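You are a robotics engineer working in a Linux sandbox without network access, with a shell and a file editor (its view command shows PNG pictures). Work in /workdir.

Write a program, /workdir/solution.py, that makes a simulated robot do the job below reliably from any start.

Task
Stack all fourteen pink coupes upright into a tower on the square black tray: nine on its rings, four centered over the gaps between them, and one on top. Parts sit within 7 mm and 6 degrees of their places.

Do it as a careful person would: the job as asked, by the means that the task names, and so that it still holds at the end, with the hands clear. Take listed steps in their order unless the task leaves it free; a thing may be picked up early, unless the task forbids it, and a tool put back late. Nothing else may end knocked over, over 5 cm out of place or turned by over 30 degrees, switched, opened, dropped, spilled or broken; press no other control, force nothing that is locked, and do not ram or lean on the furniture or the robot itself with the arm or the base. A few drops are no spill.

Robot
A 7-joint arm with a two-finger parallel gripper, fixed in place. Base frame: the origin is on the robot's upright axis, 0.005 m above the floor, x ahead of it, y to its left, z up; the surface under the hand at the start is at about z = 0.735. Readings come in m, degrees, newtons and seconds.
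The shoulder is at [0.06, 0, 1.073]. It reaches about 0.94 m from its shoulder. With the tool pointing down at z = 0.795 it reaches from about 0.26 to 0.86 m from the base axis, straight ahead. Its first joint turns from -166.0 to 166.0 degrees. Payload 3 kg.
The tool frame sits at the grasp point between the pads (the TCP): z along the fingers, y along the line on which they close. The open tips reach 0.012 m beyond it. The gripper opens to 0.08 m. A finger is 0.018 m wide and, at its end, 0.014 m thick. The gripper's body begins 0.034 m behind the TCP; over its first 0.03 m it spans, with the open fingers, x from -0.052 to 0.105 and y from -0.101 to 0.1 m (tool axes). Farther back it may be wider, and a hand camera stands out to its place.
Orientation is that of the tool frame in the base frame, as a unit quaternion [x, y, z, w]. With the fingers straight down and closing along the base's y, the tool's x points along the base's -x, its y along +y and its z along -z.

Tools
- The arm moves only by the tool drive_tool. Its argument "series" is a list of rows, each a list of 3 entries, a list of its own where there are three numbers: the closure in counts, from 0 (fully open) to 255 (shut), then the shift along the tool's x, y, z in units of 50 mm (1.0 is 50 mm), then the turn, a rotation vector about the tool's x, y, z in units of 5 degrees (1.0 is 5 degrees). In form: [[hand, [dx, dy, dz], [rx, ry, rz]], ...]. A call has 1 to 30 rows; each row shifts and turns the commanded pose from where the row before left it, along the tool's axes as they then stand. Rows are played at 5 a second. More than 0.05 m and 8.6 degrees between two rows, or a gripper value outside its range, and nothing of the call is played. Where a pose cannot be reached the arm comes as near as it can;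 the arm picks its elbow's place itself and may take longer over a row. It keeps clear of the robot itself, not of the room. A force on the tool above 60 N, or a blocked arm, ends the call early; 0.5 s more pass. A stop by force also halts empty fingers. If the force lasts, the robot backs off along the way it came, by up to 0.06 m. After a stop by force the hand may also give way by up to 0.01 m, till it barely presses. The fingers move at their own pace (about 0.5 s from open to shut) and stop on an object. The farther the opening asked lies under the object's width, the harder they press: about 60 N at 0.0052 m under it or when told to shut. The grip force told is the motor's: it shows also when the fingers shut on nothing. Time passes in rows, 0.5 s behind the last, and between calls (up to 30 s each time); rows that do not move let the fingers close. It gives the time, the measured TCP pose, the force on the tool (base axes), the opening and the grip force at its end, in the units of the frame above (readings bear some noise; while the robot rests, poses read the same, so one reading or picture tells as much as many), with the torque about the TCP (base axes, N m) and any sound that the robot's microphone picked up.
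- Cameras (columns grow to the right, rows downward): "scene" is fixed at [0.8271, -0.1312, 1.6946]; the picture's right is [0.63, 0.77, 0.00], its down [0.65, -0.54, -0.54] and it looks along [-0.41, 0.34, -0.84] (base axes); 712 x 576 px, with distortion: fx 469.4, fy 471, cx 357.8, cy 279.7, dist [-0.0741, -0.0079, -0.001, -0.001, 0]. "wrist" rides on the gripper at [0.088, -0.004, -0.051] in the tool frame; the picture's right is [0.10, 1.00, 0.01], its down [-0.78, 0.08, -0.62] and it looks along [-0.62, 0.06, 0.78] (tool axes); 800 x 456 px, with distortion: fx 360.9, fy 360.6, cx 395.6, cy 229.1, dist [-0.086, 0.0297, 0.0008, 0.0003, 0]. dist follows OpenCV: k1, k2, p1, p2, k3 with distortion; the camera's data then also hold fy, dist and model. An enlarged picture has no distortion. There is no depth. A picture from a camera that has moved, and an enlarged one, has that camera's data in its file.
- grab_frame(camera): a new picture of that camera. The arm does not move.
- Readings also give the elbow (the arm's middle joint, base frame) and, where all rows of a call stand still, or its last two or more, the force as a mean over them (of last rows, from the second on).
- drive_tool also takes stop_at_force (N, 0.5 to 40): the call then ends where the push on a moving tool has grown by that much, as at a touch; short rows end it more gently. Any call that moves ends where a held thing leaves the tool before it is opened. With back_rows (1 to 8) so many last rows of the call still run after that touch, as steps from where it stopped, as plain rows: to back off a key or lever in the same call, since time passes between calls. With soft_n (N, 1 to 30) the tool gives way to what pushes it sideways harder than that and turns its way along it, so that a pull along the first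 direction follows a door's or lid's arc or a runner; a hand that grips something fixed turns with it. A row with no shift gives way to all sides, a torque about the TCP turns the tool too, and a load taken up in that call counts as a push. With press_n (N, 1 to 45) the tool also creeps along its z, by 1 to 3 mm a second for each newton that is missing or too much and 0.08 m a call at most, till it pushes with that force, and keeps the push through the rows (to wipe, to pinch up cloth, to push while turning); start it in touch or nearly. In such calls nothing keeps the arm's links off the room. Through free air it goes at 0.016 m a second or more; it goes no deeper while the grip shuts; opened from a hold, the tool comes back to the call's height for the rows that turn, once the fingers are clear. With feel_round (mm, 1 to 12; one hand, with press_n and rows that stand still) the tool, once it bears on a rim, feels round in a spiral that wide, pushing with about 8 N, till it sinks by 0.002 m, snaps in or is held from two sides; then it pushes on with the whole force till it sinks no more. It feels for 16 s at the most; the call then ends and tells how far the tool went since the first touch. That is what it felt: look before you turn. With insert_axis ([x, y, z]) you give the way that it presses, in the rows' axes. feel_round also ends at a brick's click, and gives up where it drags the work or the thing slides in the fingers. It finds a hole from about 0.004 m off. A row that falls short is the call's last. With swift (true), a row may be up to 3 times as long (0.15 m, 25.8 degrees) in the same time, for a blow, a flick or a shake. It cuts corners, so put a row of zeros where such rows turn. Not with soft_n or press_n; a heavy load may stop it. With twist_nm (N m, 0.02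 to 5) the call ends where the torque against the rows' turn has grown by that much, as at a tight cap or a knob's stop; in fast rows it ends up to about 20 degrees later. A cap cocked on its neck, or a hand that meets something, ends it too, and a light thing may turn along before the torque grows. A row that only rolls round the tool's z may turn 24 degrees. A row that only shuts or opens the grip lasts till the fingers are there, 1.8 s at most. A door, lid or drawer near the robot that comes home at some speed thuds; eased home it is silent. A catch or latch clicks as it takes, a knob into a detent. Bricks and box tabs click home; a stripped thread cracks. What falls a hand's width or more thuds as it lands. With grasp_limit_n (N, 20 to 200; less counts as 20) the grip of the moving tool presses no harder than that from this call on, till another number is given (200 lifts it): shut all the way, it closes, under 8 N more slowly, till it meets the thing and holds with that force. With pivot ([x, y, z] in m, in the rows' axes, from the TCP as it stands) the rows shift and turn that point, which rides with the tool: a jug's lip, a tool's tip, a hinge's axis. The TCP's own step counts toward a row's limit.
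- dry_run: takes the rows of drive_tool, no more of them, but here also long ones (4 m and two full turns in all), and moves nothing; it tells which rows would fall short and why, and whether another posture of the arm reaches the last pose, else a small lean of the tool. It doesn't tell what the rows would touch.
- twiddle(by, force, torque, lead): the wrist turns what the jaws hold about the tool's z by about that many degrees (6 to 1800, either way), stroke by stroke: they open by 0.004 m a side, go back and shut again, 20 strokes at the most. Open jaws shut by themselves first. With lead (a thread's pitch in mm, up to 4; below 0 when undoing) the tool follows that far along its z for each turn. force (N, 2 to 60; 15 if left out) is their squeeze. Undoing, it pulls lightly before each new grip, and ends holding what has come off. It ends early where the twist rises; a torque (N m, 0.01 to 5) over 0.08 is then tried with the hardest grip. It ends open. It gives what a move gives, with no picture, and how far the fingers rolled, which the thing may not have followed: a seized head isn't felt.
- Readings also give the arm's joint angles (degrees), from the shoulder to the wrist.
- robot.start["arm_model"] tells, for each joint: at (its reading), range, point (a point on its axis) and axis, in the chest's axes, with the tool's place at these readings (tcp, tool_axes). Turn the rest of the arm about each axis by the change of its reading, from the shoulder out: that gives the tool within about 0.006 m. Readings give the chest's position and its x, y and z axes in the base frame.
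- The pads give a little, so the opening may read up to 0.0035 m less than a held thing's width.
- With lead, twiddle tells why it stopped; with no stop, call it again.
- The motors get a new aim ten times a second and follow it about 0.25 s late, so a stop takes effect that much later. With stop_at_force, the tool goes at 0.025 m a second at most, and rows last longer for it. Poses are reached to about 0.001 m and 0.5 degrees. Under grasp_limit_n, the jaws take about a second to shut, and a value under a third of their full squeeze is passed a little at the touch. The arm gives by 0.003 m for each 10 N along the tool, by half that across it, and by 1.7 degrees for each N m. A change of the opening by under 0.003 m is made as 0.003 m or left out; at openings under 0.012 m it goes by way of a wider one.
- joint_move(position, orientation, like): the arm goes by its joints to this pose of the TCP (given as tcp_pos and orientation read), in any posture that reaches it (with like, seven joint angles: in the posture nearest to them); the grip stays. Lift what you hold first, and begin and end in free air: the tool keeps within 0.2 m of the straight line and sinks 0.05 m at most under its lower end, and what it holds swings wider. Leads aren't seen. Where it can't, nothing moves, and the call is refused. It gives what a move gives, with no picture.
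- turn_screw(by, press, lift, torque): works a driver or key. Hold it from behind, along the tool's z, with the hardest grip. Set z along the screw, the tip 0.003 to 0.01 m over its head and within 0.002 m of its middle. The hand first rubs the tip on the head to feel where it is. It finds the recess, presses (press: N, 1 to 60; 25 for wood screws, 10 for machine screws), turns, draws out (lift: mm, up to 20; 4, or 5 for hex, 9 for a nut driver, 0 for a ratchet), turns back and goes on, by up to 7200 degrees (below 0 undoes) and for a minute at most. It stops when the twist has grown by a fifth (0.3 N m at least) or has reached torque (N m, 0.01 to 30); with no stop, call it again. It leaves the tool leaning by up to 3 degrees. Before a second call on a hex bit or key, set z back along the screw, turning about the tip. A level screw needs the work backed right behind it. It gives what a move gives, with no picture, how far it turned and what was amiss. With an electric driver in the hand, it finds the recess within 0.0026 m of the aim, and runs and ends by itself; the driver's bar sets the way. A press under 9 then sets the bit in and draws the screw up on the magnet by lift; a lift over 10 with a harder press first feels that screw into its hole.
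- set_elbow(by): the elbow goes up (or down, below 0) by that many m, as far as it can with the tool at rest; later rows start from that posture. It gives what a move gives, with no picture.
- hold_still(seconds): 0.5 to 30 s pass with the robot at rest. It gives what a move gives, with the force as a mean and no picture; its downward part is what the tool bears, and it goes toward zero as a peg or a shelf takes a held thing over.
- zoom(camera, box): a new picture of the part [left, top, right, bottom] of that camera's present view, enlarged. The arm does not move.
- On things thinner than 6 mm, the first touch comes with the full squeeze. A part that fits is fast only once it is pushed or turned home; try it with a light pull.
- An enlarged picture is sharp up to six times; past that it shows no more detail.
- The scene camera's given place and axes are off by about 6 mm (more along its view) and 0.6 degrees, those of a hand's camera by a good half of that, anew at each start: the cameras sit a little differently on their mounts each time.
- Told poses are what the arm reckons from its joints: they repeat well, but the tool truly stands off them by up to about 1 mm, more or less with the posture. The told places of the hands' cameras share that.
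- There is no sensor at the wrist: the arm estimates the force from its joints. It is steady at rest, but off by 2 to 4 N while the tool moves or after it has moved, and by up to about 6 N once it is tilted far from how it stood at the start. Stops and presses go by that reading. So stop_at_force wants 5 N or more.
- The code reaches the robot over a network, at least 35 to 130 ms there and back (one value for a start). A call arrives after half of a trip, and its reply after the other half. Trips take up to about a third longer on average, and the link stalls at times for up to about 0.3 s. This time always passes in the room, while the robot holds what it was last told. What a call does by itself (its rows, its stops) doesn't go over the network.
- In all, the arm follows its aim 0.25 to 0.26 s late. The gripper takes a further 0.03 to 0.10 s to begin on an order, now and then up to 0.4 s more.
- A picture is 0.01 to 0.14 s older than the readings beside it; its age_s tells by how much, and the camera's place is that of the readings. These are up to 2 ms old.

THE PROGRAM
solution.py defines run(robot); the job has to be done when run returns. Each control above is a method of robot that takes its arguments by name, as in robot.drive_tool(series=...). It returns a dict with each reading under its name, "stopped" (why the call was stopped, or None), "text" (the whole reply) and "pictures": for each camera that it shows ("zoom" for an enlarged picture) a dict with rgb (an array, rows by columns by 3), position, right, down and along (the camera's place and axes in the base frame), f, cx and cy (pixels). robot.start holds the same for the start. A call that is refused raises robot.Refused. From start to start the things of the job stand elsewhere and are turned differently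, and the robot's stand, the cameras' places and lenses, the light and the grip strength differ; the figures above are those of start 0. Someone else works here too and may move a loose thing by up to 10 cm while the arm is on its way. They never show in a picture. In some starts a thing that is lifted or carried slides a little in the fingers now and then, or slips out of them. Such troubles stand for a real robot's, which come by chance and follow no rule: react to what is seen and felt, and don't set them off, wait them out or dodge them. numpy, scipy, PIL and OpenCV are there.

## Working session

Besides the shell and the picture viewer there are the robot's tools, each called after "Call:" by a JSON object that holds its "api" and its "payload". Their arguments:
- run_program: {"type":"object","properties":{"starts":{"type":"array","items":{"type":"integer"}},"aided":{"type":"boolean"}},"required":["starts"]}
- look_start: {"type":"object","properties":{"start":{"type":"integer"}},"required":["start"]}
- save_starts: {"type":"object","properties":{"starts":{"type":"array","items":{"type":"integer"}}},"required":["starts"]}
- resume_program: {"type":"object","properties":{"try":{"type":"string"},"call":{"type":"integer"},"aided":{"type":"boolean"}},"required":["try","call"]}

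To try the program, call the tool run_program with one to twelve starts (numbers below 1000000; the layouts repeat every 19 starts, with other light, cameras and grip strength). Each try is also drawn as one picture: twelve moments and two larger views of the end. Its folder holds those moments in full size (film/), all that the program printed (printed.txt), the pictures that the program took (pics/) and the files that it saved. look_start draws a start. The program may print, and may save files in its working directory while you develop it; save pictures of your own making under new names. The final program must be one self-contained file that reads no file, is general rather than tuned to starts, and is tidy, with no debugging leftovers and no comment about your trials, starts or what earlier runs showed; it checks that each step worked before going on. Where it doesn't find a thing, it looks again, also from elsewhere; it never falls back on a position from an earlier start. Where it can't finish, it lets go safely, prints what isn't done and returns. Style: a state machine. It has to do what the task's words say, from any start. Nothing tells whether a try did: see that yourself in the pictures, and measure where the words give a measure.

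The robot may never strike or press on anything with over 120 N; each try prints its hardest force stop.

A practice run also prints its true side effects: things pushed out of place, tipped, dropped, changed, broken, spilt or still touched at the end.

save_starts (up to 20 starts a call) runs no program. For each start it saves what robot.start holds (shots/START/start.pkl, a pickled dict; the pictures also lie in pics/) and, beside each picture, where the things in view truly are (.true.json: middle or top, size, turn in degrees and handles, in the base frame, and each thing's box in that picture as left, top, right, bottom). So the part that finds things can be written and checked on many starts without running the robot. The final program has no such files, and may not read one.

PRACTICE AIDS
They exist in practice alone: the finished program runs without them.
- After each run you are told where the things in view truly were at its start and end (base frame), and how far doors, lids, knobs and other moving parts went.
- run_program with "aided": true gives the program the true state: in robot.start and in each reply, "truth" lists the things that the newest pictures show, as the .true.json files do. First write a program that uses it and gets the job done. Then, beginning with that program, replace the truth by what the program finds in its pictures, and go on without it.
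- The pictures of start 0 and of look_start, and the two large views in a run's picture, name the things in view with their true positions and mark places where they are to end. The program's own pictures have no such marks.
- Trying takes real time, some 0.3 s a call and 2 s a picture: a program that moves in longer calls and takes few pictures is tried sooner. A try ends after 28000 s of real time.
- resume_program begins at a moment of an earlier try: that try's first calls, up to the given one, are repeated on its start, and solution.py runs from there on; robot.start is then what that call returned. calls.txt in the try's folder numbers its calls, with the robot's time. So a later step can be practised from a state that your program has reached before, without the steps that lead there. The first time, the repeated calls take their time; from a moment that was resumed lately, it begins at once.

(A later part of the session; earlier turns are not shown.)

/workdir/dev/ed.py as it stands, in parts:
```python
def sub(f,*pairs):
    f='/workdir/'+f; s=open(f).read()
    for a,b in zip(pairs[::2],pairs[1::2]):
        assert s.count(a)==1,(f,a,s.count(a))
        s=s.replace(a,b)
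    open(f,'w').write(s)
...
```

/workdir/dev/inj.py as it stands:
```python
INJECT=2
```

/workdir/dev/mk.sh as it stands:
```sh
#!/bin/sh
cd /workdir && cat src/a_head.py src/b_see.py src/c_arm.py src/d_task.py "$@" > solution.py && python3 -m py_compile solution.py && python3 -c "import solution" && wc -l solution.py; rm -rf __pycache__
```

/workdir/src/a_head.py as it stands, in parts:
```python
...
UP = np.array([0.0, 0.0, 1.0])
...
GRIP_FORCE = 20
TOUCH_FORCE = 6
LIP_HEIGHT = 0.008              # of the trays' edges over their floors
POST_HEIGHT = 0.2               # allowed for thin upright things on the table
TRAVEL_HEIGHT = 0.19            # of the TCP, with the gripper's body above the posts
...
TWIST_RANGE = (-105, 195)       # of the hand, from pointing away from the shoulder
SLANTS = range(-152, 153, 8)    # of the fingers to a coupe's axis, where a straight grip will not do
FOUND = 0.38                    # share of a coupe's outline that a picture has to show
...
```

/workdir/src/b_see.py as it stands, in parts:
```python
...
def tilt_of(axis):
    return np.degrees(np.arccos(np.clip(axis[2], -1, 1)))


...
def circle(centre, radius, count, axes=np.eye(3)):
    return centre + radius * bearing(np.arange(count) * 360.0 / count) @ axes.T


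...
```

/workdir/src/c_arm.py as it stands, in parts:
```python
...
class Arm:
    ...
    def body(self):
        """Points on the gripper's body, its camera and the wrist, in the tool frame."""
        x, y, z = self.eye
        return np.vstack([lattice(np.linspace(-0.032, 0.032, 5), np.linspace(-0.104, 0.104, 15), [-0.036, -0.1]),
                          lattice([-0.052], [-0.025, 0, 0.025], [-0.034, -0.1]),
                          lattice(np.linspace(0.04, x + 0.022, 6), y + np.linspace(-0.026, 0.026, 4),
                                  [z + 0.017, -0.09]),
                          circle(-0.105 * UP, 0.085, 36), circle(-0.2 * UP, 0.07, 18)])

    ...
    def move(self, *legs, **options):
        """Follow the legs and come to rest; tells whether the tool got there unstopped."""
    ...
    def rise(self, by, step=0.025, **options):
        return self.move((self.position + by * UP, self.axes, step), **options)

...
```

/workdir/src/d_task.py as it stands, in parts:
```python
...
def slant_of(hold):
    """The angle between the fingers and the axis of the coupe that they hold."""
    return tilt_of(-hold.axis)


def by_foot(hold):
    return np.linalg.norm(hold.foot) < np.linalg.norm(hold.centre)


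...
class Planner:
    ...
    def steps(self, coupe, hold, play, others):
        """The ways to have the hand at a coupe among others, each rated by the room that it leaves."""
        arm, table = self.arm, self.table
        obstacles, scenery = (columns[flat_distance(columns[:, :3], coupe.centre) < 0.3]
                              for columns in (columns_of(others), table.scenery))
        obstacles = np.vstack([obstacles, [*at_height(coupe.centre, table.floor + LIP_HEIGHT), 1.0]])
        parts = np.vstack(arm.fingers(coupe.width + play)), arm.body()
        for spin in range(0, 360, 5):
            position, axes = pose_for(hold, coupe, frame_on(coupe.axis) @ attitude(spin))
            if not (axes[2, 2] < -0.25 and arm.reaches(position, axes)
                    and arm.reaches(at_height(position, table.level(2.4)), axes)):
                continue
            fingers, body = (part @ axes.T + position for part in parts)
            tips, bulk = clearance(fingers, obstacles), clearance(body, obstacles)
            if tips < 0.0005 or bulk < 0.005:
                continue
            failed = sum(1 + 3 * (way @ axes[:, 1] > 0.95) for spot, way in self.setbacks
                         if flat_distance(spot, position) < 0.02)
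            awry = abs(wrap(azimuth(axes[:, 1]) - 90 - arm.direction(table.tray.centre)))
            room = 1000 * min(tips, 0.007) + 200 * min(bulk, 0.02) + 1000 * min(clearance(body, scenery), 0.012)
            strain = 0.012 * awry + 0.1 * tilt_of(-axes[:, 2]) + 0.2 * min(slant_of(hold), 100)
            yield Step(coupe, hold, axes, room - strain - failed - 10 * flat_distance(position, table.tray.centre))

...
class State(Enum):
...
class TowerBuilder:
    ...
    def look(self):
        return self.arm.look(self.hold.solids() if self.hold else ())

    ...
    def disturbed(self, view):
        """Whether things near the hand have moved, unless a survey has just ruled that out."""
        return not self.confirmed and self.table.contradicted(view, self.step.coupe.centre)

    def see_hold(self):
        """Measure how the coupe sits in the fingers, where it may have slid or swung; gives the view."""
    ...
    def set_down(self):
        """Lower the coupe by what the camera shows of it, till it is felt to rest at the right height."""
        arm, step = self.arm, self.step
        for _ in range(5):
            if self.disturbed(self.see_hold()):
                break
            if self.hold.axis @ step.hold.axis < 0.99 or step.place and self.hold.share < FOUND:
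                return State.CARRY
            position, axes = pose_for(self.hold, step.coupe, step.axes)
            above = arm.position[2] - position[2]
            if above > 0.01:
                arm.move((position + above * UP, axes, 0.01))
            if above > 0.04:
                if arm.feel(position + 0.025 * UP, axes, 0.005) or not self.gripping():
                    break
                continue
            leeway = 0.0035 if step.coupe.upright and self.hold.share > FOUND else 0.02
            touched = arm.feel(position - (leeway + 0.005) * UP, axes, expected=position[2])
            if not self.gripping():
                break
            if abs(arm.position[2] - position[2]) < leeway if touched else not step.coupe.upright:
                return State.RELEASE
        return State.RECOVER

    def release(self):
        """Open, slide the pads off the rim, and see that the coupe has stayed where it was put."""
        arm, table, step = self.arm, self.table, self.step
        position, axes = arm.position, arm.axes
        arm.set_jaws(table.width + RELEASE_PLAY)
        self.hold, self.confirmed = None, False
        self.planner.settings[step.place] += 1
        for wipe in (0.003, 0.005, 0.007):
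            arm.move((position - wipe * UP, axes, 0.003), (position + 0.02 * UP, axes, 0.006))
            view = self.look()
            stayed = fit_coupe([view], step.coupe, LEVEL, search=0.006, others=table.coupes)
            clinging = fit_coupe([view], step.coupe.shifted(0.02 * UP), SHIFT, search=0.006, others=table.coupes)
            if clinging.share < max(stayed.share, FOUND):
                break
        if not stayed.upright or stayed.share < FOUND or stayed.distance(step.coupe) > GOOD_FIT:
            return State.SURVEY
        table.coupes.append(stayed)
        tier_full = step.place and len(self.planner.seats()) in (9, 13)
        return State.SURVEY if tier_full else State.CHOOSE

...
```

Call:
{"api": "resume_program", "payload": {"try": "012_start51", "call": 330, "aided": true}}

```text
start 51: the program ran to its end; ended at 757 s after 146 calls; force stops 1, the hardest at 85 N; side effects: none; picture: runs/017_start51/film.png
truly, at the start (base frame, m): square drip tray middle [0.414, 0.295, 0.754], turned -55.0 degrees; tasting coupe middle [0.156, 0.672, 0.793], turned 89.0 degrees; tasting coupe middle [0.101, 0.604, 0.793], turned 14.0 degrees; tasting coupe middle [0.211, 0.616, 0.793], turned 73.0 degrees; tasting coupe middle [0.168, 0.515, 0.793], turned -160.0 degrees; tasting coupe middle [0.252, 0.532, 0.793], turned -11.0 degrees; tasting coupe middle [0.227, 0.457, 0.793], turned -141.0 degrees; tasting coupe middle [0.319, 0.476, 0.793], turned -77.0 degrees; tasting coupe middle [0.577, 0.14, 0.793], turned -97.0 degrees; tasting coupe middle [0.55, 0.058, 0.793], turned -54.0 degrees; tasting coupe middle [0.63, 0.057, 0.793], turned 163.0 degrees; tasting coupe middle [0.605, -0.03, 0.793], turned 174.0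 degrees; tasting coupe middle [0.685, 0.002, 0.793], turned 39.0 degrees; tasting coupe middle [0.675, -0.095, 0.793], turned 94.0 degrees; tasting coupe middle [0.767, -0.036, 0.793], turned 169.0 degrees; pink tube middle [0.626, 0.316, 0.785], turned 8.0 degrees
truly, at the end (base frame, m): square drip tray middle [0.414, 0.295, 0.754], turned -55.0 degrees; tasting coupe middle [0.415, 0.295, 0.952], turned 64.0 degrees; tasting coupe middle [0.46, 0.286, 0.872], turned 59.0 degrees; tasting coupe middle [0.421, 0.34, 0.872], turned 103.0 degrees; tasting coupe middle [0.429, 0.385, 0.792], turned -175.0 degrees; tasting coupe middle [0.451, 0.241, 0.792], turned 34.0 degrees; tasting coupe middle [0.361, 0.257, 0.792], turned -111.0 degrees; tasting coupe middle [0.414, 0.294, 0.792], turned -62.0 degrees; tasting coupe middle [0.466, 0.332, 0.792], turned -95.0 degrees; tasting coupe middle [0.377, 0.347, 0.792], turned -9.0 degrees; tasting coupe middle [0.503, 0.28, 0.792], turned 148.0 degrees; tasting coupe middle [0.323, 0.31, 0.792], turned -146.0 degrees; tasting coupe middle [0.398, 0.204, 0.792], turned 79.0 degrees; tasting coupe middle [0.368, 0.302, 0.872], turned 114.0 degrees; tasting coupe middle [0.406, 0.249, 0.872], turned 119.0 degrees
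The tower stands.
FIN1 SUR4 CHO5 APP3 GRA3 CAR4 SET4 REL3 REC1 FIN1
WORST 1.7 0
```

Call:
{"api": "resume_program", "payload": {"try": "012_start46", "call": 740, "aided": true}}

```text
start 46: the program ran to its end; ended at 1725 s after 310 calls; force stops 0; side effects: none; picture: runs/018_start46/film.png
truly, at the start (base frame, m): square drip tray middle [0.494, 0.508, 0.748], turned -38.0 degrees; tasting coupe middle [0.164, 0.782, 0.782], turned 51.0 degrees; tasting coupe middle [0.149, 0.685, 0.782], turned -110.0 degrees; tasting coupe middle [0.247, 0.742, 0.782], turned -124.0 degrees; tasting coupe middle [0.247, 0.621, 0.782], turned 113.0 degrees; tasting coupe middle [0.31, 0.657, 0.782], turned -2.0 degrees; tasting coupe middle [0.311, 0.571, 0.782], turned -114.0 degrees; tasting coupe middle [0.39, 0.627, 0.782], turned 38.0 degrees; tasting coupe middle [0.621, 0.396, 0.782], turned 130.0 degrees; tasting coupe middle [0.617, 0.305, 0.782], turned -49.0 degrees; tasting coupe middle [0.687, 0.329, 0.782], turned -42.0 degrees; tasting coupe middle [0.679, 0.246, 0.782], turned -67.0 degrees; tasting coupe middle [0.764, 0.262, 0.782], turned -32.0 degrees; tasting coupe middle [0.729, 0.199, 0.782], turned 89.0 degrees; tasting coupe middle [0.829, 0.207, 0.782], turned -144.0 degrees; serving tray middle [0.251, 0.674, 0.748], turned -38.0 degrees
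truly, at the end (base frame, m): square drip tray middle [0.494, 0.508, 0.748], turned -38.0 degrees; tasting coupe middle [0.454, 0.504, 0.852], turned 51.0 degrees; tasting coupe middle [0.493, 0.508, 0.781], turned -158.0 degrees; tasting coupe middle [0.534, 0.513, 0.852], turned -169.0 degrees; tasting coupe middle [0.54, 0.472, 0.781], turned 134.0 degrees; tasting coupe middle [0.486, 0.589, 0.781], turned -8.0 degrees; tasting coupe middle [0.448, 0.544, 0.781], turned 171.0 degrees; tasting coupe middle [0.457, 0.462, 0.781], turned 43.0 degrees; tasting coupe middle [0.494, 0.508, 0.923], turned 81.0 degrees; tasting coupe middle [0.575, 0.517, 0.781], turned -7.0 degrees; tasting coupe middle [0.53, 0.552, 0.781], turned -165.0 degrees; tasting coupe middle [0.502, 0.427, 0.781], turned 145.0 degrees; tasting coupe middle [0.413, 0.497, 0.781], turned 14.0 degrees; tasting coupe middle [0.49, 0.55, 0.852], turned 95.0 degrees; tasting coupe middle [0.497, 0.468, 0.852], turned 176.0 degrees
The tower stands.
FIN1 SUR8 CHO9 APP7 REC3 GRA6 CAR18 SET17 REL5 FIN1
WORST 2.0 0
```

```bash
cd /workdir && python3 dev/st.py 51 46 | cut -c1-150 | head -50
```

```text
== 017_start51
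15 STOCK 14 changed False cpu 7.1 [175.7 768.2 777.1] t91 s0.70
22 next_pick cpu 1.4 ([175.7 768.2 777.1] t91 s0.70, None, slant 104 twist -27 lean 13)
28 laying cpu 0.3 ([551.2 132.4 783.3] t110 s0.00, None, slant 104 twist 160 lean 6)
30 HOLD [-72.3 0. 18. ] [-55.6 0. ] 0.00
34 HOLD [-72.3 0. 18. ] [-55.6 0. ] 0.00
37 coupe [0.584, 0.125, 0.781] 87
55 STOCK 14 changed True cpu 8.2 [545.6 136.4 782.1] t87 s0.69
60 next_pick cpu 1.9 ([545.6 136.4 782.1] t87 s0.69, None, slant 72 twist -32 lean 15)
68 parking cpu 0.6 ([580.8 128.4 832.2] t0 s0.00, None, slant 72 twist 31 lean 72)
70 HOLD [ 4.8 -0. -1.6] [54.7 -2.7] 0.60
73 HOLD [ 4.9 -0. -1.6] [55. -1.] 0.58
77 HOLD [ 2.3 0. -0.8] [56.2 -2.3] 0.60
79 HOLD [ 5.1 -0. -2. ] [55.2 -0.9] 0.58
83 HOLD [ 6.4 -0. -2.4] [54.6 -0.6] 0.58
86 SET_DOWN->RECOVER #86 drive t677 [581.2 128.9 835.8] F [-0.1, 0.7, -1.2] op 0.0594 20.0 stopped in row 2: the force on the tool changed by as much 
102 STOCK 13 changed False cpu 1.9 
103 parking cpu 0.6 ([558.7 53.2 832.2] t0 s0.00, None, slant 72 twist 34 lean 72)
105 HOLD [ 6.2 -0. -2.3] [54.8 -2.1] 0.60
108 HOLD [ 5.3 0. -2. ] [54.3 -1.4] 0.65
126 next_pick cpu 0.0 None
141 next_pick cpu 0.0 None
== 018_start46
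4 coupe [0.29, 0.583, 0.772] 86
15 STOCK 14 changed False cpu 9.6 [318.6 560.3 774.6] t86 s0.78
21 next_pick cpu 1.6 ([318.6 560.3 774.6] t86 s0.78, None, slant 80 twist -102 lean 6)
25 APPROACH->RECOVER fit [319.3 560.4 774.6] t86 s0.36 d [-0.2 -0.5 0. ]
41 STOCK 14 changed False cpu 9.3 [318.6 560.3 774.8] t86 s0.78
47 next_pick cpu 1.7 ([318.6 560.3 774.8] t86 s0.78, None, slant 80 twist -102 lean 6)
53 laying cpu 0.1 ([596.5 298.8 773.6] t86 s0.00, None, slant 80 twist 157 lean 6)
56 HOLD [-5.5 -0. 4. ] [-56.7 -1. ] 0.45
59 HOLD [-4.9 -0. 4.9] [-56.8 -0.6] 0.51
62 coupe [0.634, 0.303, 0.772] 86
79 STOCK 14 changed True cpu 10.4 [598.1 297.4 775.1] t87 s0.69
82 next_pick cpu 0.8 ([598.1 297.4 775.1] t87 s0.69, None, slant 72 twist -22 lean 15)
89 parking cpu 0.3 ([380.2 629.3 817.2] t0 s0.00, None, slant 72 twist 82 lean 72)
92 HOLD [ 3.1 -0. -1. ] [52.9 1.6] 0.56
95 HOLD [ 3.2 -0. -1. ] [53.1 1.3] 0.65
106 coupe [0.414, 0.645, 0.773] 85
107 CARRY->RECOVER #107 drive t1419 [378.8 630.4 901.7] F [1.1, 0.0, 0.7] op 0.016 0.1 stopped in row 5: the held thing left the tool
123 STOCK 14 changed True cpu 9.9 [448.9 644.9 775.5] t88 s0.60
129 next_pick cpu 1.3 ([448.9 644.9 775.5] t88 s0.60, None, slant 104 twist -63 lean 16)
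135 laying cpu 0.2 ([598.2 298.9 773.6] t110 s0.00, None, slant 104 twist 159 lean 6)
138 HOLD [-52.4 -0. 44.7] [-44.3 0.3] 0.44
138 SET_DOWN->CARRY HOLD [-52.4 -0. 44.7] [-44.3 0.3] 0.44
139 laying cpu 0.1 ([598.2 298.9 773.6] t110 s0.00, None, slant 129 twist 158 lean 20)
141 HOLD [-56.1 -0. 42.8] [-46.3 0.1] 0.44
144 HOLD [-50.9 -0. 45.6] [-43.5 0.4] 0.46
147 coupe [0.628, 0.31, 0.772] 87
165 STOCK 14 changed True cpu 9.4 [591.9 310.2 774.5] t87 s0.74
```

```bash
cd /workdir && cat > dev/lg.sh <<'EOF'
#!/bin/sh
# lg.sh start from to
r=$(ls -d /workdir/runs/*_start$1 | tail -1)
sed -n "/#$2 /,/#$3 /p" $r/log.txt | grep -v " pic$" | sed "s/  */ /g; s/; the comm.*//; s/the force on the tool changed by as much as was asked/touch/; ${Q:-s/ q \[[^]]*\]//}" | cut -c1-${W:-170}
EOF
chmod +x dev/lg.sh; grep -n " N" runs/017_start51/log.txt | grep -v None | cut -c1-300; dev/lg.sh 51 31 38; dev/lg.sh 51 69 79; python3 dev/st.py 46:166:999 | cut -c1-130 | head -24; dev/lg.sh 46 95 107
```

```text
153:  #78 drive t671 [580.8 128.2 839.8] F [-1.4, -1.4, 3.2] op 0.0594 19.1 q [ 14  66  17  60 -36 128 -14] stopped in row 1: the force on the tool passed its limit at 85 N (the readings are from after the stop); the c
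 #31 drive t592 [620.4 123.5 984.9] F [-0.5, -0.6, 0.6] op 0.051 18.5 
 #32 drive t599 [620.2 123.4 837.7] F [-0.8, 0.2, 0.8] op 0.051 18.2 
 #33 drive t600 [620.2 123.4 832.6] F [-0.6, -0.4, 1.1] op 0.051 18.7 
 HOLD [-72.3 0. 18. ] [-55.6 0. ] 0.00
 #35 drive t601 [621.2 123. 832.4] F [-1.4, 0.4, 0.1] op 0.051 18.6 
 #36 drive t607 [620.4 123.1 785.2] F [-0.7, -0.2, 1.4] op 0.051 19.1 
RELEASE
 #37 drive t608 [620.4 123.1 785.1] F [-1.4, 0.4, 0.6] op 0.069 0.0 
 TRUE tasting coupe [0.584, 0.125, 0.781] 87
 #38 drive t610 [620.7 122.8 804.9] F [-1.7, -1.2, 1.0] op 0.069 0.1 
 #69 drive t660 [579.8 127.8 942.8] F [-2.0, -0.6, 1.9] op 0.0597 19.1 
SET_DOWN
 HOLD [ 4.8 -0. -1.6] [54.7 -2.7] 0.60
 #71 drive t661 [581.8 128. 942.7] F [-2.5, -1.7, 1.7] op 0.0597 19.6 
 #72 drive t665 [581. 128.4 853. ] F [-1.4, 0.5, 2.5] op 0.0597 19.0 
 HOLD [ 4.9 -0. -1.6] [55. -1.] 0.58
 #74 drive t666 [581.1 128.3 853.3] F [-1.8, -0.4, 2.7] op 0.0594 19.0 
 #75 drive t669 [580.8 128.3 839.5] F [-2.2, -1.2, 2.9] op 0.0594 19.6 stopped in row 9: touch
 #76 drive t670 [580.8 128.3 839.5] F [-2.0, -0.9, 0.9] op 0.0594 19.4 stopped in row 2: touch
 HOLD [ 2.3 0. -0.8] [56.2 -2.3] 0.60
 #78 drive t671 [580.8 128.2 839.8] F [-1.4, -1.4, 3.2] op 0.0594 19.1 stopped in row 1: the force on the tool passed its limit at 85 N (the readings are from after the s
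== 018_start46
167 next_pick cpu 0.9 ([591.9 310.2 774.5] t87 s0.74, None, slant 72 twist -32 lean 15)
174 parking cpu 0.3 ([626.9 384.2 817.2] t0 s0.00, None, slant 72 twist -74 lean 72)
176 HOLD [ 6.8 -0. -2.2] [56.2 1.8] 0.56
179 HOLD [ 6.3 -0. -3.1] [54.4 0.8] 0.60
183 HOLD [ 3. -0. -3.] [39.6 2.3] 0.53
183 SET_DOWN->CARRY HOLD [ 3. -0. -3.] [39.6 2.3] 0.53
185 parking cpu 0.3 ([626.9 384.2 817.2] t0 s0.00, None, slant 44 twist -55 lean 44)
187 HOLD [ 6. 0.1 -6.2] [41.2 11.1] 0.60
187 SET_DOWN->CARRY HOLD [ 6. 0.1 -6.2] [41.2 11.1] 0.60
188 parking cpu 0.3 ([626.9 384.2 817.2] t0 s0.00, None, slant 48 twist -49 lean 48)
190 HOLD [ 5.7 0. -5.8] [41.9 10.9] 0.57
193 HOLD [ 4.7 -0.7 -0.4] [55. -4.7] 0.69
193 SET_DOWN->CARRY HOLD [ 4.7 -0.7 -0.4] [55. -4.7] 0.69
194 laying cpu 0.2 ([284.5 638. 773.6] t86 s0.00, None, slant 75 twist -30 lean 12)
196 HOLD [ 5.3 -0.8 3.2] [57. -3.6] 0.46
196 SET_DOWN->CARRY HOLD [ 5.3 -0.8 3.2] [57. -3.6] 0.46
196 laying cpu 0.1 ([284.5 638. 773.6] t86 s0.00, None, slant 85 twist -29 lean 2)
198 HOLD [ 4.7 -0.7 -0.4] [54.7 -2.6] 0.40
198 SET_DOWN->CARRY HOLD [ 4.7 -0.7 -0.4] [54.7 -2.6] 0.40
199 parking cpu 0.2 ([626.9 384.2 817.2] t0 s0.00, None, slant 73 twist -77 lean 73)
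201 HOLD [ 4.6 -0.7 1.5] [57. -0.3] 0.53
201 SET_DOWN->CARRY HOLD [ 4.6 -0.7 1.5] [57. -0.3] 0.53
201 laying cpu 0.1 ([284.5 638. 773.6] t86 s0.00, None, slant 85 twist -26 lean 2)
 HOLD [ 3.2 -0. -1. ] [53.1 1.3] 0.65
 #96 drive t1397 [380.3 628.8 839.2] F [4.0, -1.0, 0.3] op 0.0537 16.4 
 #97 drive t1401 [380.1 631.1 814.9] F [2.4, -1.1, -0.1] op 0.0537 16.1 stopped in row 16: touch
RELEASE
 #98 drive t1402 [380. 630.9 814.7] F [2.2, -1.1, 0.0] op 0.0626 0.1 
 TRUE tasting coupe [0.379, 0.631, 0.782] 0
 #99 drive t1404 [380.8 630.6 835.4] F [2.7, 0.9, 0.5] op 0.0626 0.1 
 fit [378.9 630.6 817.2] t0 s0.60 d [-1.3 1.3 0. ]
 fit [373.7 630.6 838.2] t0 s0.28 d [-6.5 1.3 0.9]
CHOOSE
 seating cpu 0.1 ('[494.2 507.8 959.3] t0 s0.00', (0, 0, 2), 'slant 0 twist 1 lean 0')
 next_pick cpu 0.1 ('[378.9 630.6 817.2] t0 s0.60', None, 'slant 0 twist 27 lean 0')
APPROACH
 #101 drive t1409 [378.2 629.9 892.1] F [0.4, 0.3, 0.5] op 0.0666 0.1 
 fit [378.7 631. 817.2] t0 s0.58 d [-0.2 0.4 0. ]
 #103 drive t1412 [378.9 631.5 837. ] F [1.1, 0.0, 2.3] op 0.0666 0.1 
 fit [379. 630.9 817.2] t0 s0.73 d [ 0.3 -0.1 0. ]
GRASP
 #105 drive t1415 [379.4 629.8 811.9] F [1.3, -0.8, 1.9] op 0.0666 0.0 
 #106 drive t1417 [379.1 630.1 812. ] F [1.5, -0.5, 1.6] op 0.053 16.7 
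CARRY
 seating cpu 0.1 ('[494.2 507.8 959.3] t0 s0.00', (0, 0, 2), 'slant 0 twist 1 lean 0')
 TRUE tasting coupe [0.414, 0.645, 0.773] 85
 #107 drive t1419 [378.8 630.4 901.7] F [1.1, 0.0, 0.7] op 0.016 0.1 stopped in row 5: the held thing left the tool
```

```bash
cd /workdir/dev && python3 - <<'EOF'
from ed import *
D='src/d_task.py'
sub('src/c_arm.py',"circle(-0.105 * UP, 0.085, 36), circle(-0.2 * UP, 0.07, 18)])","circle(-0.105 * UP, 0.085, 24), circle(-0.155 * UP, 0.125, 30), circle(-0.21 * UP, 0.15, 30)])")
sub(D,"axes[2, 2] < -0.25 and","tilt_of(-axes[:, 2]) < MOST_LEAN and","0.2 * min(slant_of(hold), 100)","(40 if by_foot(hold) else 0.2 * slant_of(hold))",
"            if self.disturbed(self.see_hold()):","            if self.disturbed(self.see_hold() if step.coupe.upright else self.look()):",
'''            if above > 0.01:
                arm.move((position + above * UP, axes, 0.01))
''','''            arm.move((position + above * UP, axes, 0.005), stop_at_force=BUMP_FORCE)
''','''                return State.RELEASE
        return State.RECOVER
''','''                return State.RELEASE
            arm.rise(0.012)
        return State.RECOVER
''','''            arm.move((position - wipe * UP, axes, 0.003), (position + 0.02 * UP, axes, 0.006))
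''','''            arm.move((position - wipe * UP, axes, 0.003), stop_at_force=BUMP_FORCE)
            arm.move((position + 0.02 * UP, axes, 0.006))
''')
sub('src/a_head.py',"TOUCH_FORCE = 6\n","TOUCH_FORCE = 6\nBUMP_FORCE = 12\n","SLANTS =","MOST_LEAN = 52                  # of the fingers from straight down, with the wrist well above the table\nSLANTS =")
EOF
./mk.sh dev/trace.py dev/inj.py
```

```text
1435 solution.py
```

Call:
{"api": "run_program", "payload": {"starts": [52,53,54,55,56,57], "aided": true}}

```text
start 52: the program ran to its end; ended at 607 s after 364 calls; force stops 0; side effects: none; picture: runs/019_start52/film.png
truly, at the start (base frame, m): square drip tray middle [0.491, 0.477, 0.754], turned -31.0 degrees; tasting coupe middle [0.102, 0.78, 0.792], turned -122.0 degrees; tasting coupe middle [0.109, 0.697, 0.792], turned 77.0 degrees; tasting coupe middle [0.166, 0.741, 0.792], turned -102.0 degrees; tasting coupe middle [0.177, 0.668, 0.792], turned -86.0 degrees; tasting coupe middle [0.269, 0.685, 0.792], turned -121.0 degrees; tasting coupe middle [0.231, 0.606, 0.792], turned 5.0 degrees; tasting coupe middle [0.334, 0.639, 0.792], turned -91.0 degrees; tasting coupe middle [0.684, 0.332, 0.792], turned 46.0 degrees; tasting coupe middle [0.628, 0.257, 0.792], turned 124.0 degrees; tasting coupe middle [0.733, 0.247, 0.792], turned -176.0 degrees; tasting coupe middle [0.682, 0.183, 0.792], turned -49.0 degrees; tasting coupe middle [0.795, 0.204, 0.792], turned 96.0 degrees; tasting coupe middle [0.752, 0.118, 0.792], turned 32.0 degrees; tasting coupe middle [0.84, 0.115, 0.792], turned -68.0 degrees
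truly, at the end (base frame, m): square drip tray middle [0.491, 0.477, 0.754], turned -31.0 degrees; tasting coupe middle [0.503, 0.432, 0.871], turned -67.0 degrees; tasting coupe middle [0.479, 0.522, 0.871], turned 77.0 degrees; tasting coupe middle [0.534, 0.489, 0.871], turned -112.0 degrees; tasting coupe middle [0.514, 0.388, 0.791], turned -91.0 degrees; tasting coupe middle [0.546, 0.446, 0.791], turned -161.0 degrees; tasting coupe middle [0.458, 0.421, 0.791], turned -21.0 degrees; tasting coupe middle [0.524, 0.532, 0.791], turned -62.0 degrees; tasting coupe middle [0.491, 0.478, 0.791], turned 46.0 degrees; tasting coupe middle [0.435, 0.511, 0.791], turned 85.0 degrees; tasting coupe middle [0.58, 0.501, 0.791], turned -176.0 degrees; tasting coupe middle [0.468, 0.566, 0.791], turned -84.0 degrees; tasting coupe middle [0.401, 0.454, 0.791], turned 151.0 degrees; tasting coupe middle [0.446, 0.467, 0.871], turned 30.0 degrees; tasting coupe middle [0.491, 0.477, 0.951], turned -65.0 degrees
drop at 9 call 210
drop at 10 call 248
The tower stands.
FIN1 CAL1 SUR6 CHO18 APP16 GRA16 CAR16 SET14 REL14 REC2 FIN1
WORST 2.5 0

start 53: the program ran to its end; ended at 604 s after 365 calls; force stops 0; side effects: none; picture: runs/019_start53/film.png
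truly, at the start (base frame, m): square drip tray middle [0.543, 0.353, 0.745], turned -54.0 degrees; tasting coupe middle [0.201, 0.696, 0.784], turned -92.0 degrees; tasting coupe middle [0.149, 0.606, 0.784], turned 164.0 degrees; tasting coupe middle [0.248, 0.628, 0.784], turned 71.0 degrees; tasting coupe middle [0.22, 0.54, 0.784], turned -14.0 degrees; tasting coupe middle [0.305, 0.566, 0.784], turned 128.0 degrees; tasting coupe middle [0.296, 0.457, 0.784], turned -169.0 degrees; tasting coupe middle [0.37, 0.482, 0.784], turned 7.0 degrees; tasting coupe middle [0.694, 0.223, 0.784], turned -31.0 degrees; tasting coupe middle [0.643, 0.159, 0.784], turned -132.0 degrees; tasting coupe middle [0.743, 0.164, 0.784], turned 97.0 degrees; tasting coupe middle [0.723, 0.06, 0.784], turned -105.0 degrees; tasting coupe middle [0.807, 0.075, 0.784], turned 138.0 degrees; tasting coupe middle [0.775, 0.002, 0.784], turned -109.0 degrees; tasting coupe middle [0.853, 0.001, 0.784], turned 103.0 degrees; serving tray middle [0.738, 0.095, 0.746], turned -52.0 degrees
truly, at the end (base frame, m): square drip tray middle [0.543, 0.353, 0.745], turned -54.0 degrees; tasting coupe middle [0.536, 0.307, 0.862], turned -47.0 degrees; tasting coupe middle [0.496, 0.36, 0.862], turned 165.0 degrees; tasting coupe middle [0.588, 0.346, 0.862], turned -4.0 degrees; tasting coupe middle [0.631, 0.338, 0.783], turned -59.0 degrees; tasting coupe middle [0.555, 0.442, 0.783], turned -167.0 degrees; tasting coupe middle [0.505, 0.405, 0.783], turned -118.0 degrees; tasting coupe middle [0.49, 0.315, 0.783], turned -12.0 degrees; tasting coupe middle [0.594, 0.389, 0.783], turned 3.0 degrees; tasting coupe middle [0.542, 0.352, 0.783], turned -132.0 degrees; tasting coupe middle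 [0.581, 0.3, 0.783], turned 36.0 degrees; tasting coupe middle [0.452, 0.367, 0.783], turned -120.0 degrees; tasting coupe middle [0.527, 0.262, 0.783], turned 73.0 degrees; tasting coupe middle [0.548, 0.396, 0.862], turned -109.0 degrees; tasting coupe middle [0.543, 0.352, 0.942], turned 103.0 degrees
drop at 0 call 42
drop at 3 call 118
The tower stands.
FIN1 CAL1 SUR6 CHO18 APP16 GRA16 CAR16 REC2 SET14 REL14 FIN1
WORST 3.1 0

start 54: the program ran to its end; ended at 2988 s after 1089 calls; force stops 0; side effects: ct coupe6 was dropped, not set down; picture: runs/019_start54/film.png
truly, at the start (base frame, m): square drip tray middle [0.362, 0.358, 0.745], turned -61.0 degrees; tasting coupe middle [0.034, 0.677, 0.781], turned -177.0 degrees; tasting coupe middle [0.021, 0.573, 0.781], turned -112.0 degrees; tasting coupe middle [0.089, 0.61, 0.781], turned 56.0 degrees; tasting coupe middle [0.072, 0.527, 0.781], turned 107.0 degrees; tasting coupe middle [0.142, 0.556, 0.781], turned 78.0 degrees; tasting coupe middle [0.142, 0.489, 0.781], turned -17.0 degrees; tasting coupe middle [0.238, 0.518, 0.781], turned 53.0 degrees; tasting coupe middle [0.5, 0.213, 0.781], turned 71.0 degrees; tasting coupe middle [0.516, 0.136, 0.781], turned -125.0 degrees; tasting coupe middle [0.58, 0.188, 0.781], turned 24.0 degrees; tasting coupe middle [0.576, 0.088, 0.781], turned 75.0 degrees; tasting coupe middle [0.662, 0.137, 0.781], turned -148.0 degrees; tasting coupe middle [0.672, 0.068, 0.781], turned 77.0 degrees; tasting coupe middle [0.746, 0.078, 0.781], turned 97.0 degrees; pink tube middle [0.585, 0.326, 0.777], turned -45.0 degrees
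truly, at the end (base frame, m): square drip tray middle [0.362, 0.358, 0.745], turned -61.0 degrees; tasting coupe middle [0.034, 0.677, 0.781], turned -177.0 degrees; tasting coupe middle [0.021, 0.573, 0.781], turned -112.0 degrees; tasting coupe middle [0.089, 0.61, 0.781], turned 56.0 degrees; tasting coupe middle [0.072, 0.527, 0.781], turned 107.0 degrees; tasting coupe middle [0.131, 0.555, 0.781], turned 76.0 degrees; tasting coupe middle [0.334, 0.407, 0.78], turned -14.0 degrees; tasting coupe middle [0.215, 0.549, 0.771], turned 49.0 degrees; tasting coupe middle [0.509, 0.205, 0.781], turned 35.0 degrees; tasting coupe middle [0.318, 0.354, 0.77], turned -161.0 degrees; tasting coupe middle [0.384, 0.437, 0.78], turned 29.0 degrees; tasting coupe middle [0.577, 0.088, 0.781], turned 75.0 degrees; tasting coupe middle [0.662, 0.137, 0.781], turned -148.0 degrees; tasting coupe middle [0.672, 0.068, 0.781], turned 77.0 degrees; tasting coupe middle [0.746, 0.078, 0.781], turned 97.0 degrees
drop at 1 call 72
drop at 3 call 162
Not done: 12 of the tower's places lack an upright coupe.
FIN2 CAL2 SUR5 CHO51 APP51 GRA51 CAR51 SET48 REL48 REC2
WORST 155.2 86

start 55: the program ran to its end; ended at 633 s after 408 calls; force stops 0; side effects: none; picture: runs/019_start55/film.png
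truly, at the start (base frame, m): square drip tray middle [0.394, 0.352, 0.753], turned -41.0 degrees; tasting coupe middle [0.095, 0.69, 0.79], turned 157.0 degrees; tasting coupe middle [0.069, 0.603, 0.79], turned 165.0 degrees; tasting coupe middle [0.143, 0.617, 0.79], turned -137.0 degrees; tasting coupe middle [0.13, 0.543, 0.79], turned 70.0 degrees; tasting coupe middle [0.216, 0.571, 0.79], turned -139.0 degrees; tasting coupe middle [0.192, 0.492, 0.79], turned -149.0 degrees; tasting coupe middle [0.283, 0.504, 0.79], turned 74.0 degrees; tasting coupe middle [0.527, 0.23, 0.79], turned -142.0 degrees; tasting coupe middle [0.524, 0.151, 0.79], turned 119.0 degrees; tasting coupe middle [0.6, 0.163, 0.79], turned -111.0 degrees; tasting coupe middle [0.572, 0.087, 0.79], turned 152.0 degrees; tasting coupe middle [0.662, 0.115, 0.79], turned -175.0 degrees; tasting coupe middle [0.653, 0.02, 0.79], turned -124.0 degrees; tasting coupe middle [0.714, 0.063, 0.79], turned 138.0 degrees; serving tray middle [0.167, 0.57, 0.753], turned -43.0 degrees
truly, at the end (base frame, m): square drip tray middle [0.394, 0.352, 0.753], turned -41.0 degrees; tasting coupe middle [0.393, 0.352, 0.943], turned 157.0 degrees; tasting coupe middle [0.438, 0.356, 0.866], turned 119.0 degrees; tasting coupe middle [0.4, 0.262, 0.789], turned -92.0 degrees; tasting coupe middle [0.304, 0.345, 0.789], turned 115.0 degrees; tasting coupe middle [0.353, 0.303, 0.789], turned -129.0 degrees; tasting coupe middle [0.345, 0.392, 0.789], turned -168.0 degrees; tasting coupe middle [0.435, 0.399, 0.789], turned 73.0 degrees; tasting coupe middle [0.392, 0.351, 0.789], turned -143.0 degrees; tasting coupe middle [0.439, 0.312, 0.789], turned 113.0 degrees; tasting coupe middle [0.386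, 0.441, 0.789], turned -32.0 degrees; tasting coupe middle [0.48, 0.359, 0.789], turned 112.0 degrees; tasting coupe middle [0.39, 0.396, 0.866], turned 146.0 degrees; tasting coupe middle [0.349, 0.349, 0.866], turned -123.0 degrees; tasting coupe middle [0.398, 0.305, 0.866], turned -173.0 degrees
drop at 7 call 160
drop at 13 call 357
The tower stands.
FIN1 CAL1 SUR7 CHO19 APP17 GRA17 CAR17 SET15 REL15 REC2 FIN1
WORST 3.1 0

start 56: the program ran to its end; ended at 2163 s after 1393 calls; force stops 0; side effects: none; picture: runs/019_start56/film.png
truly, at the start (base frame, m): square drip tray middle [0.471, 0.378, 0.747], turned -44.0 degrees; tasting coupe middle [0.135, 0.723, 0.781], turned -129.0 degrees; tasting coupe middle [0.125, 0.652, 0.781], turned 157.0 degrees; tasting coupe middle [0.196, 0.678, 0.781], turned -5.0 degrees; tasting coupe middle [0.188, 0.586, 0.781], turned 129.0 degrees; tasting coupe middle [0.253, 0.611, 0.781], turned 62.0 degrees; tasting coupe middle [0.234, 0.525, 0.781], turned -100.0 degrees; tasting coupe middle [0.308, 0.529, 0.781], turned -100.0 degrees; tasting coupe middle [0.649, 0.291, 0.781], turned -26.0 degrees; tasting coupe middle [0.656, 0.195, 0.781], turned 75.0 degrees; tasting coupe middle [0.729, 0.264, 0.781], turned -127.0 degrees; tasting coupe middle [0.721, 0.152, 0.781], turned -93.0 degrees; tasting coupe middle [0.797, 0.185, 0.781], turned -42.0 degrees; tasting coupe middle [0.791, 0.113, 0.781], turned -2.0 degrees; tasting coupe middle [0.852, 0.141, 0.781], turned -124.0 degrees; pink tube middle [0.666, 0.437, 0.778], turned -21.0 degrees
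truly, at the end (base frame, m): square drip tray middle [0.471, 0.378, 0.747], turned -44.0 degrees; tasting coupe middle [0.671, 0.195, 0.771], turned 90.0 degrees; tasting coupe middle [0.51, 0.379, 0.849], turned 106.0 degrees; tasting coupe middle [0.47, 0.417, 0.849], turned 20.0 degrees; tasting coupe middle [0.381, 0.538, 0.768], turned -54.0 degrees; tasting coupe middle [0.431, 0.337, 0.779], turned 60.0 degrees; tasting coupe middle [0.551, 0.379, 0.779], turned -145.0 degrees; tasting coupe middle [0.51, 0.417, 0.779], turned -90.0 degrees; tasting coupe middle [0.47, 0.378, 0.779], turned -27.0 degrees; tasting coupe middle [0.43, 0.418, 0.779], turned 45.0 degrees; tasting coupe middle [0.512, 0.338, 0.779], turned -78.0 degrees; tasting coupe middle [0.471, 0.457, 0.779], turned -43.0 degrees; tasting coupe middle [0.472, 0.3, 0.779], turned -57.0 degrees; tasting coupe middle [0.393, 0.377, 0.779], turned 44.0 degrees; tasting coupe middle [0.43, 0.377, 0.849], turned -124.0 degrees
drop at 6 call 143
drop at 11 call 268
Not done: 2 of the tower's places lack an upright coupe.
FIN1 CAL1 SUR31 CHO41 APP41 GRA41 CAR41 SET39 REL39 REC2
WORST 78.8 0

start 57: the program ran to its end; ended at 355 s after 192 calls; force stops 0; side effects: none; picture: runs/019_start57/film.png
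truly, at the start (base frame, m): square drip tray middle [0.433, 0.402, 0.74], turned -46.0 degrees; tasting coupe middle [0.073, 0.762, 0.775], turned 119.0 degrees; tasting coupe middle [0.072, 0.653, 0.775], turned -164.0 degrees; tasting coupe middle [0.166, 0.671, 0.775], turned 57.0 degrees; tasting coupe middle [0.148, 0.576, 0.775], turned 163.0 degrees; tasting coupe middle [0.21, 0.601, 0.775], turned -144.0 degrees; tasting coupe middle [0.19, 0.511, 0.775], turned 113.0 degrees; tasting coupe middle [0.274, 0.568, 0.775], turned 148.0 degrees; tasting coupe middle [0.579, 0.257, 0.775], turned 49.0 degrees; tasting coupe middle [0.548, 0.17, 0.775], turned 93.0 degrees; tasting coupe middle [0.63, 0.213, 0.775], turned 73.0 degrees; tasting coupe middle [0.613, 0.121, 0.775], turned 26.0 degrees; tasting coupe middle [0.717, 0.147, 0.775], turned -32.0 degrees; tasting coupe middle [0.697, 0.047, 0.775], turned 38.0 degrees; tasting coupe middle [0.807, 0.072, 0.775], turned -156.0 degrees; serving tray middle [0.663, 0.143, 0.74], turned -41.0 degrees
truly, at the end (base frame, m): square drip tray middle [0.433, 0.402, 0.74], turned -46.0 degrees; tasting coupe middle [0.073, 0.762, 0.775], turned 119.0 degrees; tasting coupe middle [0.072, 0.653, 0.775], turned -164.0 degrees; tasting coupe middle [0.166, 0.671, 0.775], turned 57.0 degrees; tasting coupe middle [0.148, 0.576, 0.775], turned 163.0 degrees; tasting coupe middle [0.21, 0.601, 0.775], turned -144.0 degrees; tasting coupe middle [0.19, 0.511, 0.775], turned 113.0 degrees; tasting coupe middle [0.409, 0.305, 0.762], turned 8.0 degrees; tasting coupe middle [0.513, 0.401, 0.774], turned 63.0 degrees; tasting coupe middle [0.548, 0.17, 0.775], turned 93.0 degrees; tasting coupe middle [0.392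, 0.442, 0.774], turned 71.0 degrees; tasting coupe middle [0.613, 0.121, 0.775], turned 26.0 degrees; tasting coupe middle [0.717, 0.147, 0.775], turned -32.0 degrees; tasting coupe middle [0.697, 0.047, 0.775], turned 38.0 degrees; tasting coupe middle [0.807, 0.072, 0.775], turned -156.0 degrees
drop at 1 call 58
Not done: 12 of the tower's places lack an upright coupe.
FIN1 CAL1 SUR5 CHO8 APP5 GRA4 CAR4 SET3 REL3 REC2 FIN1
WORST 151.7 83
```

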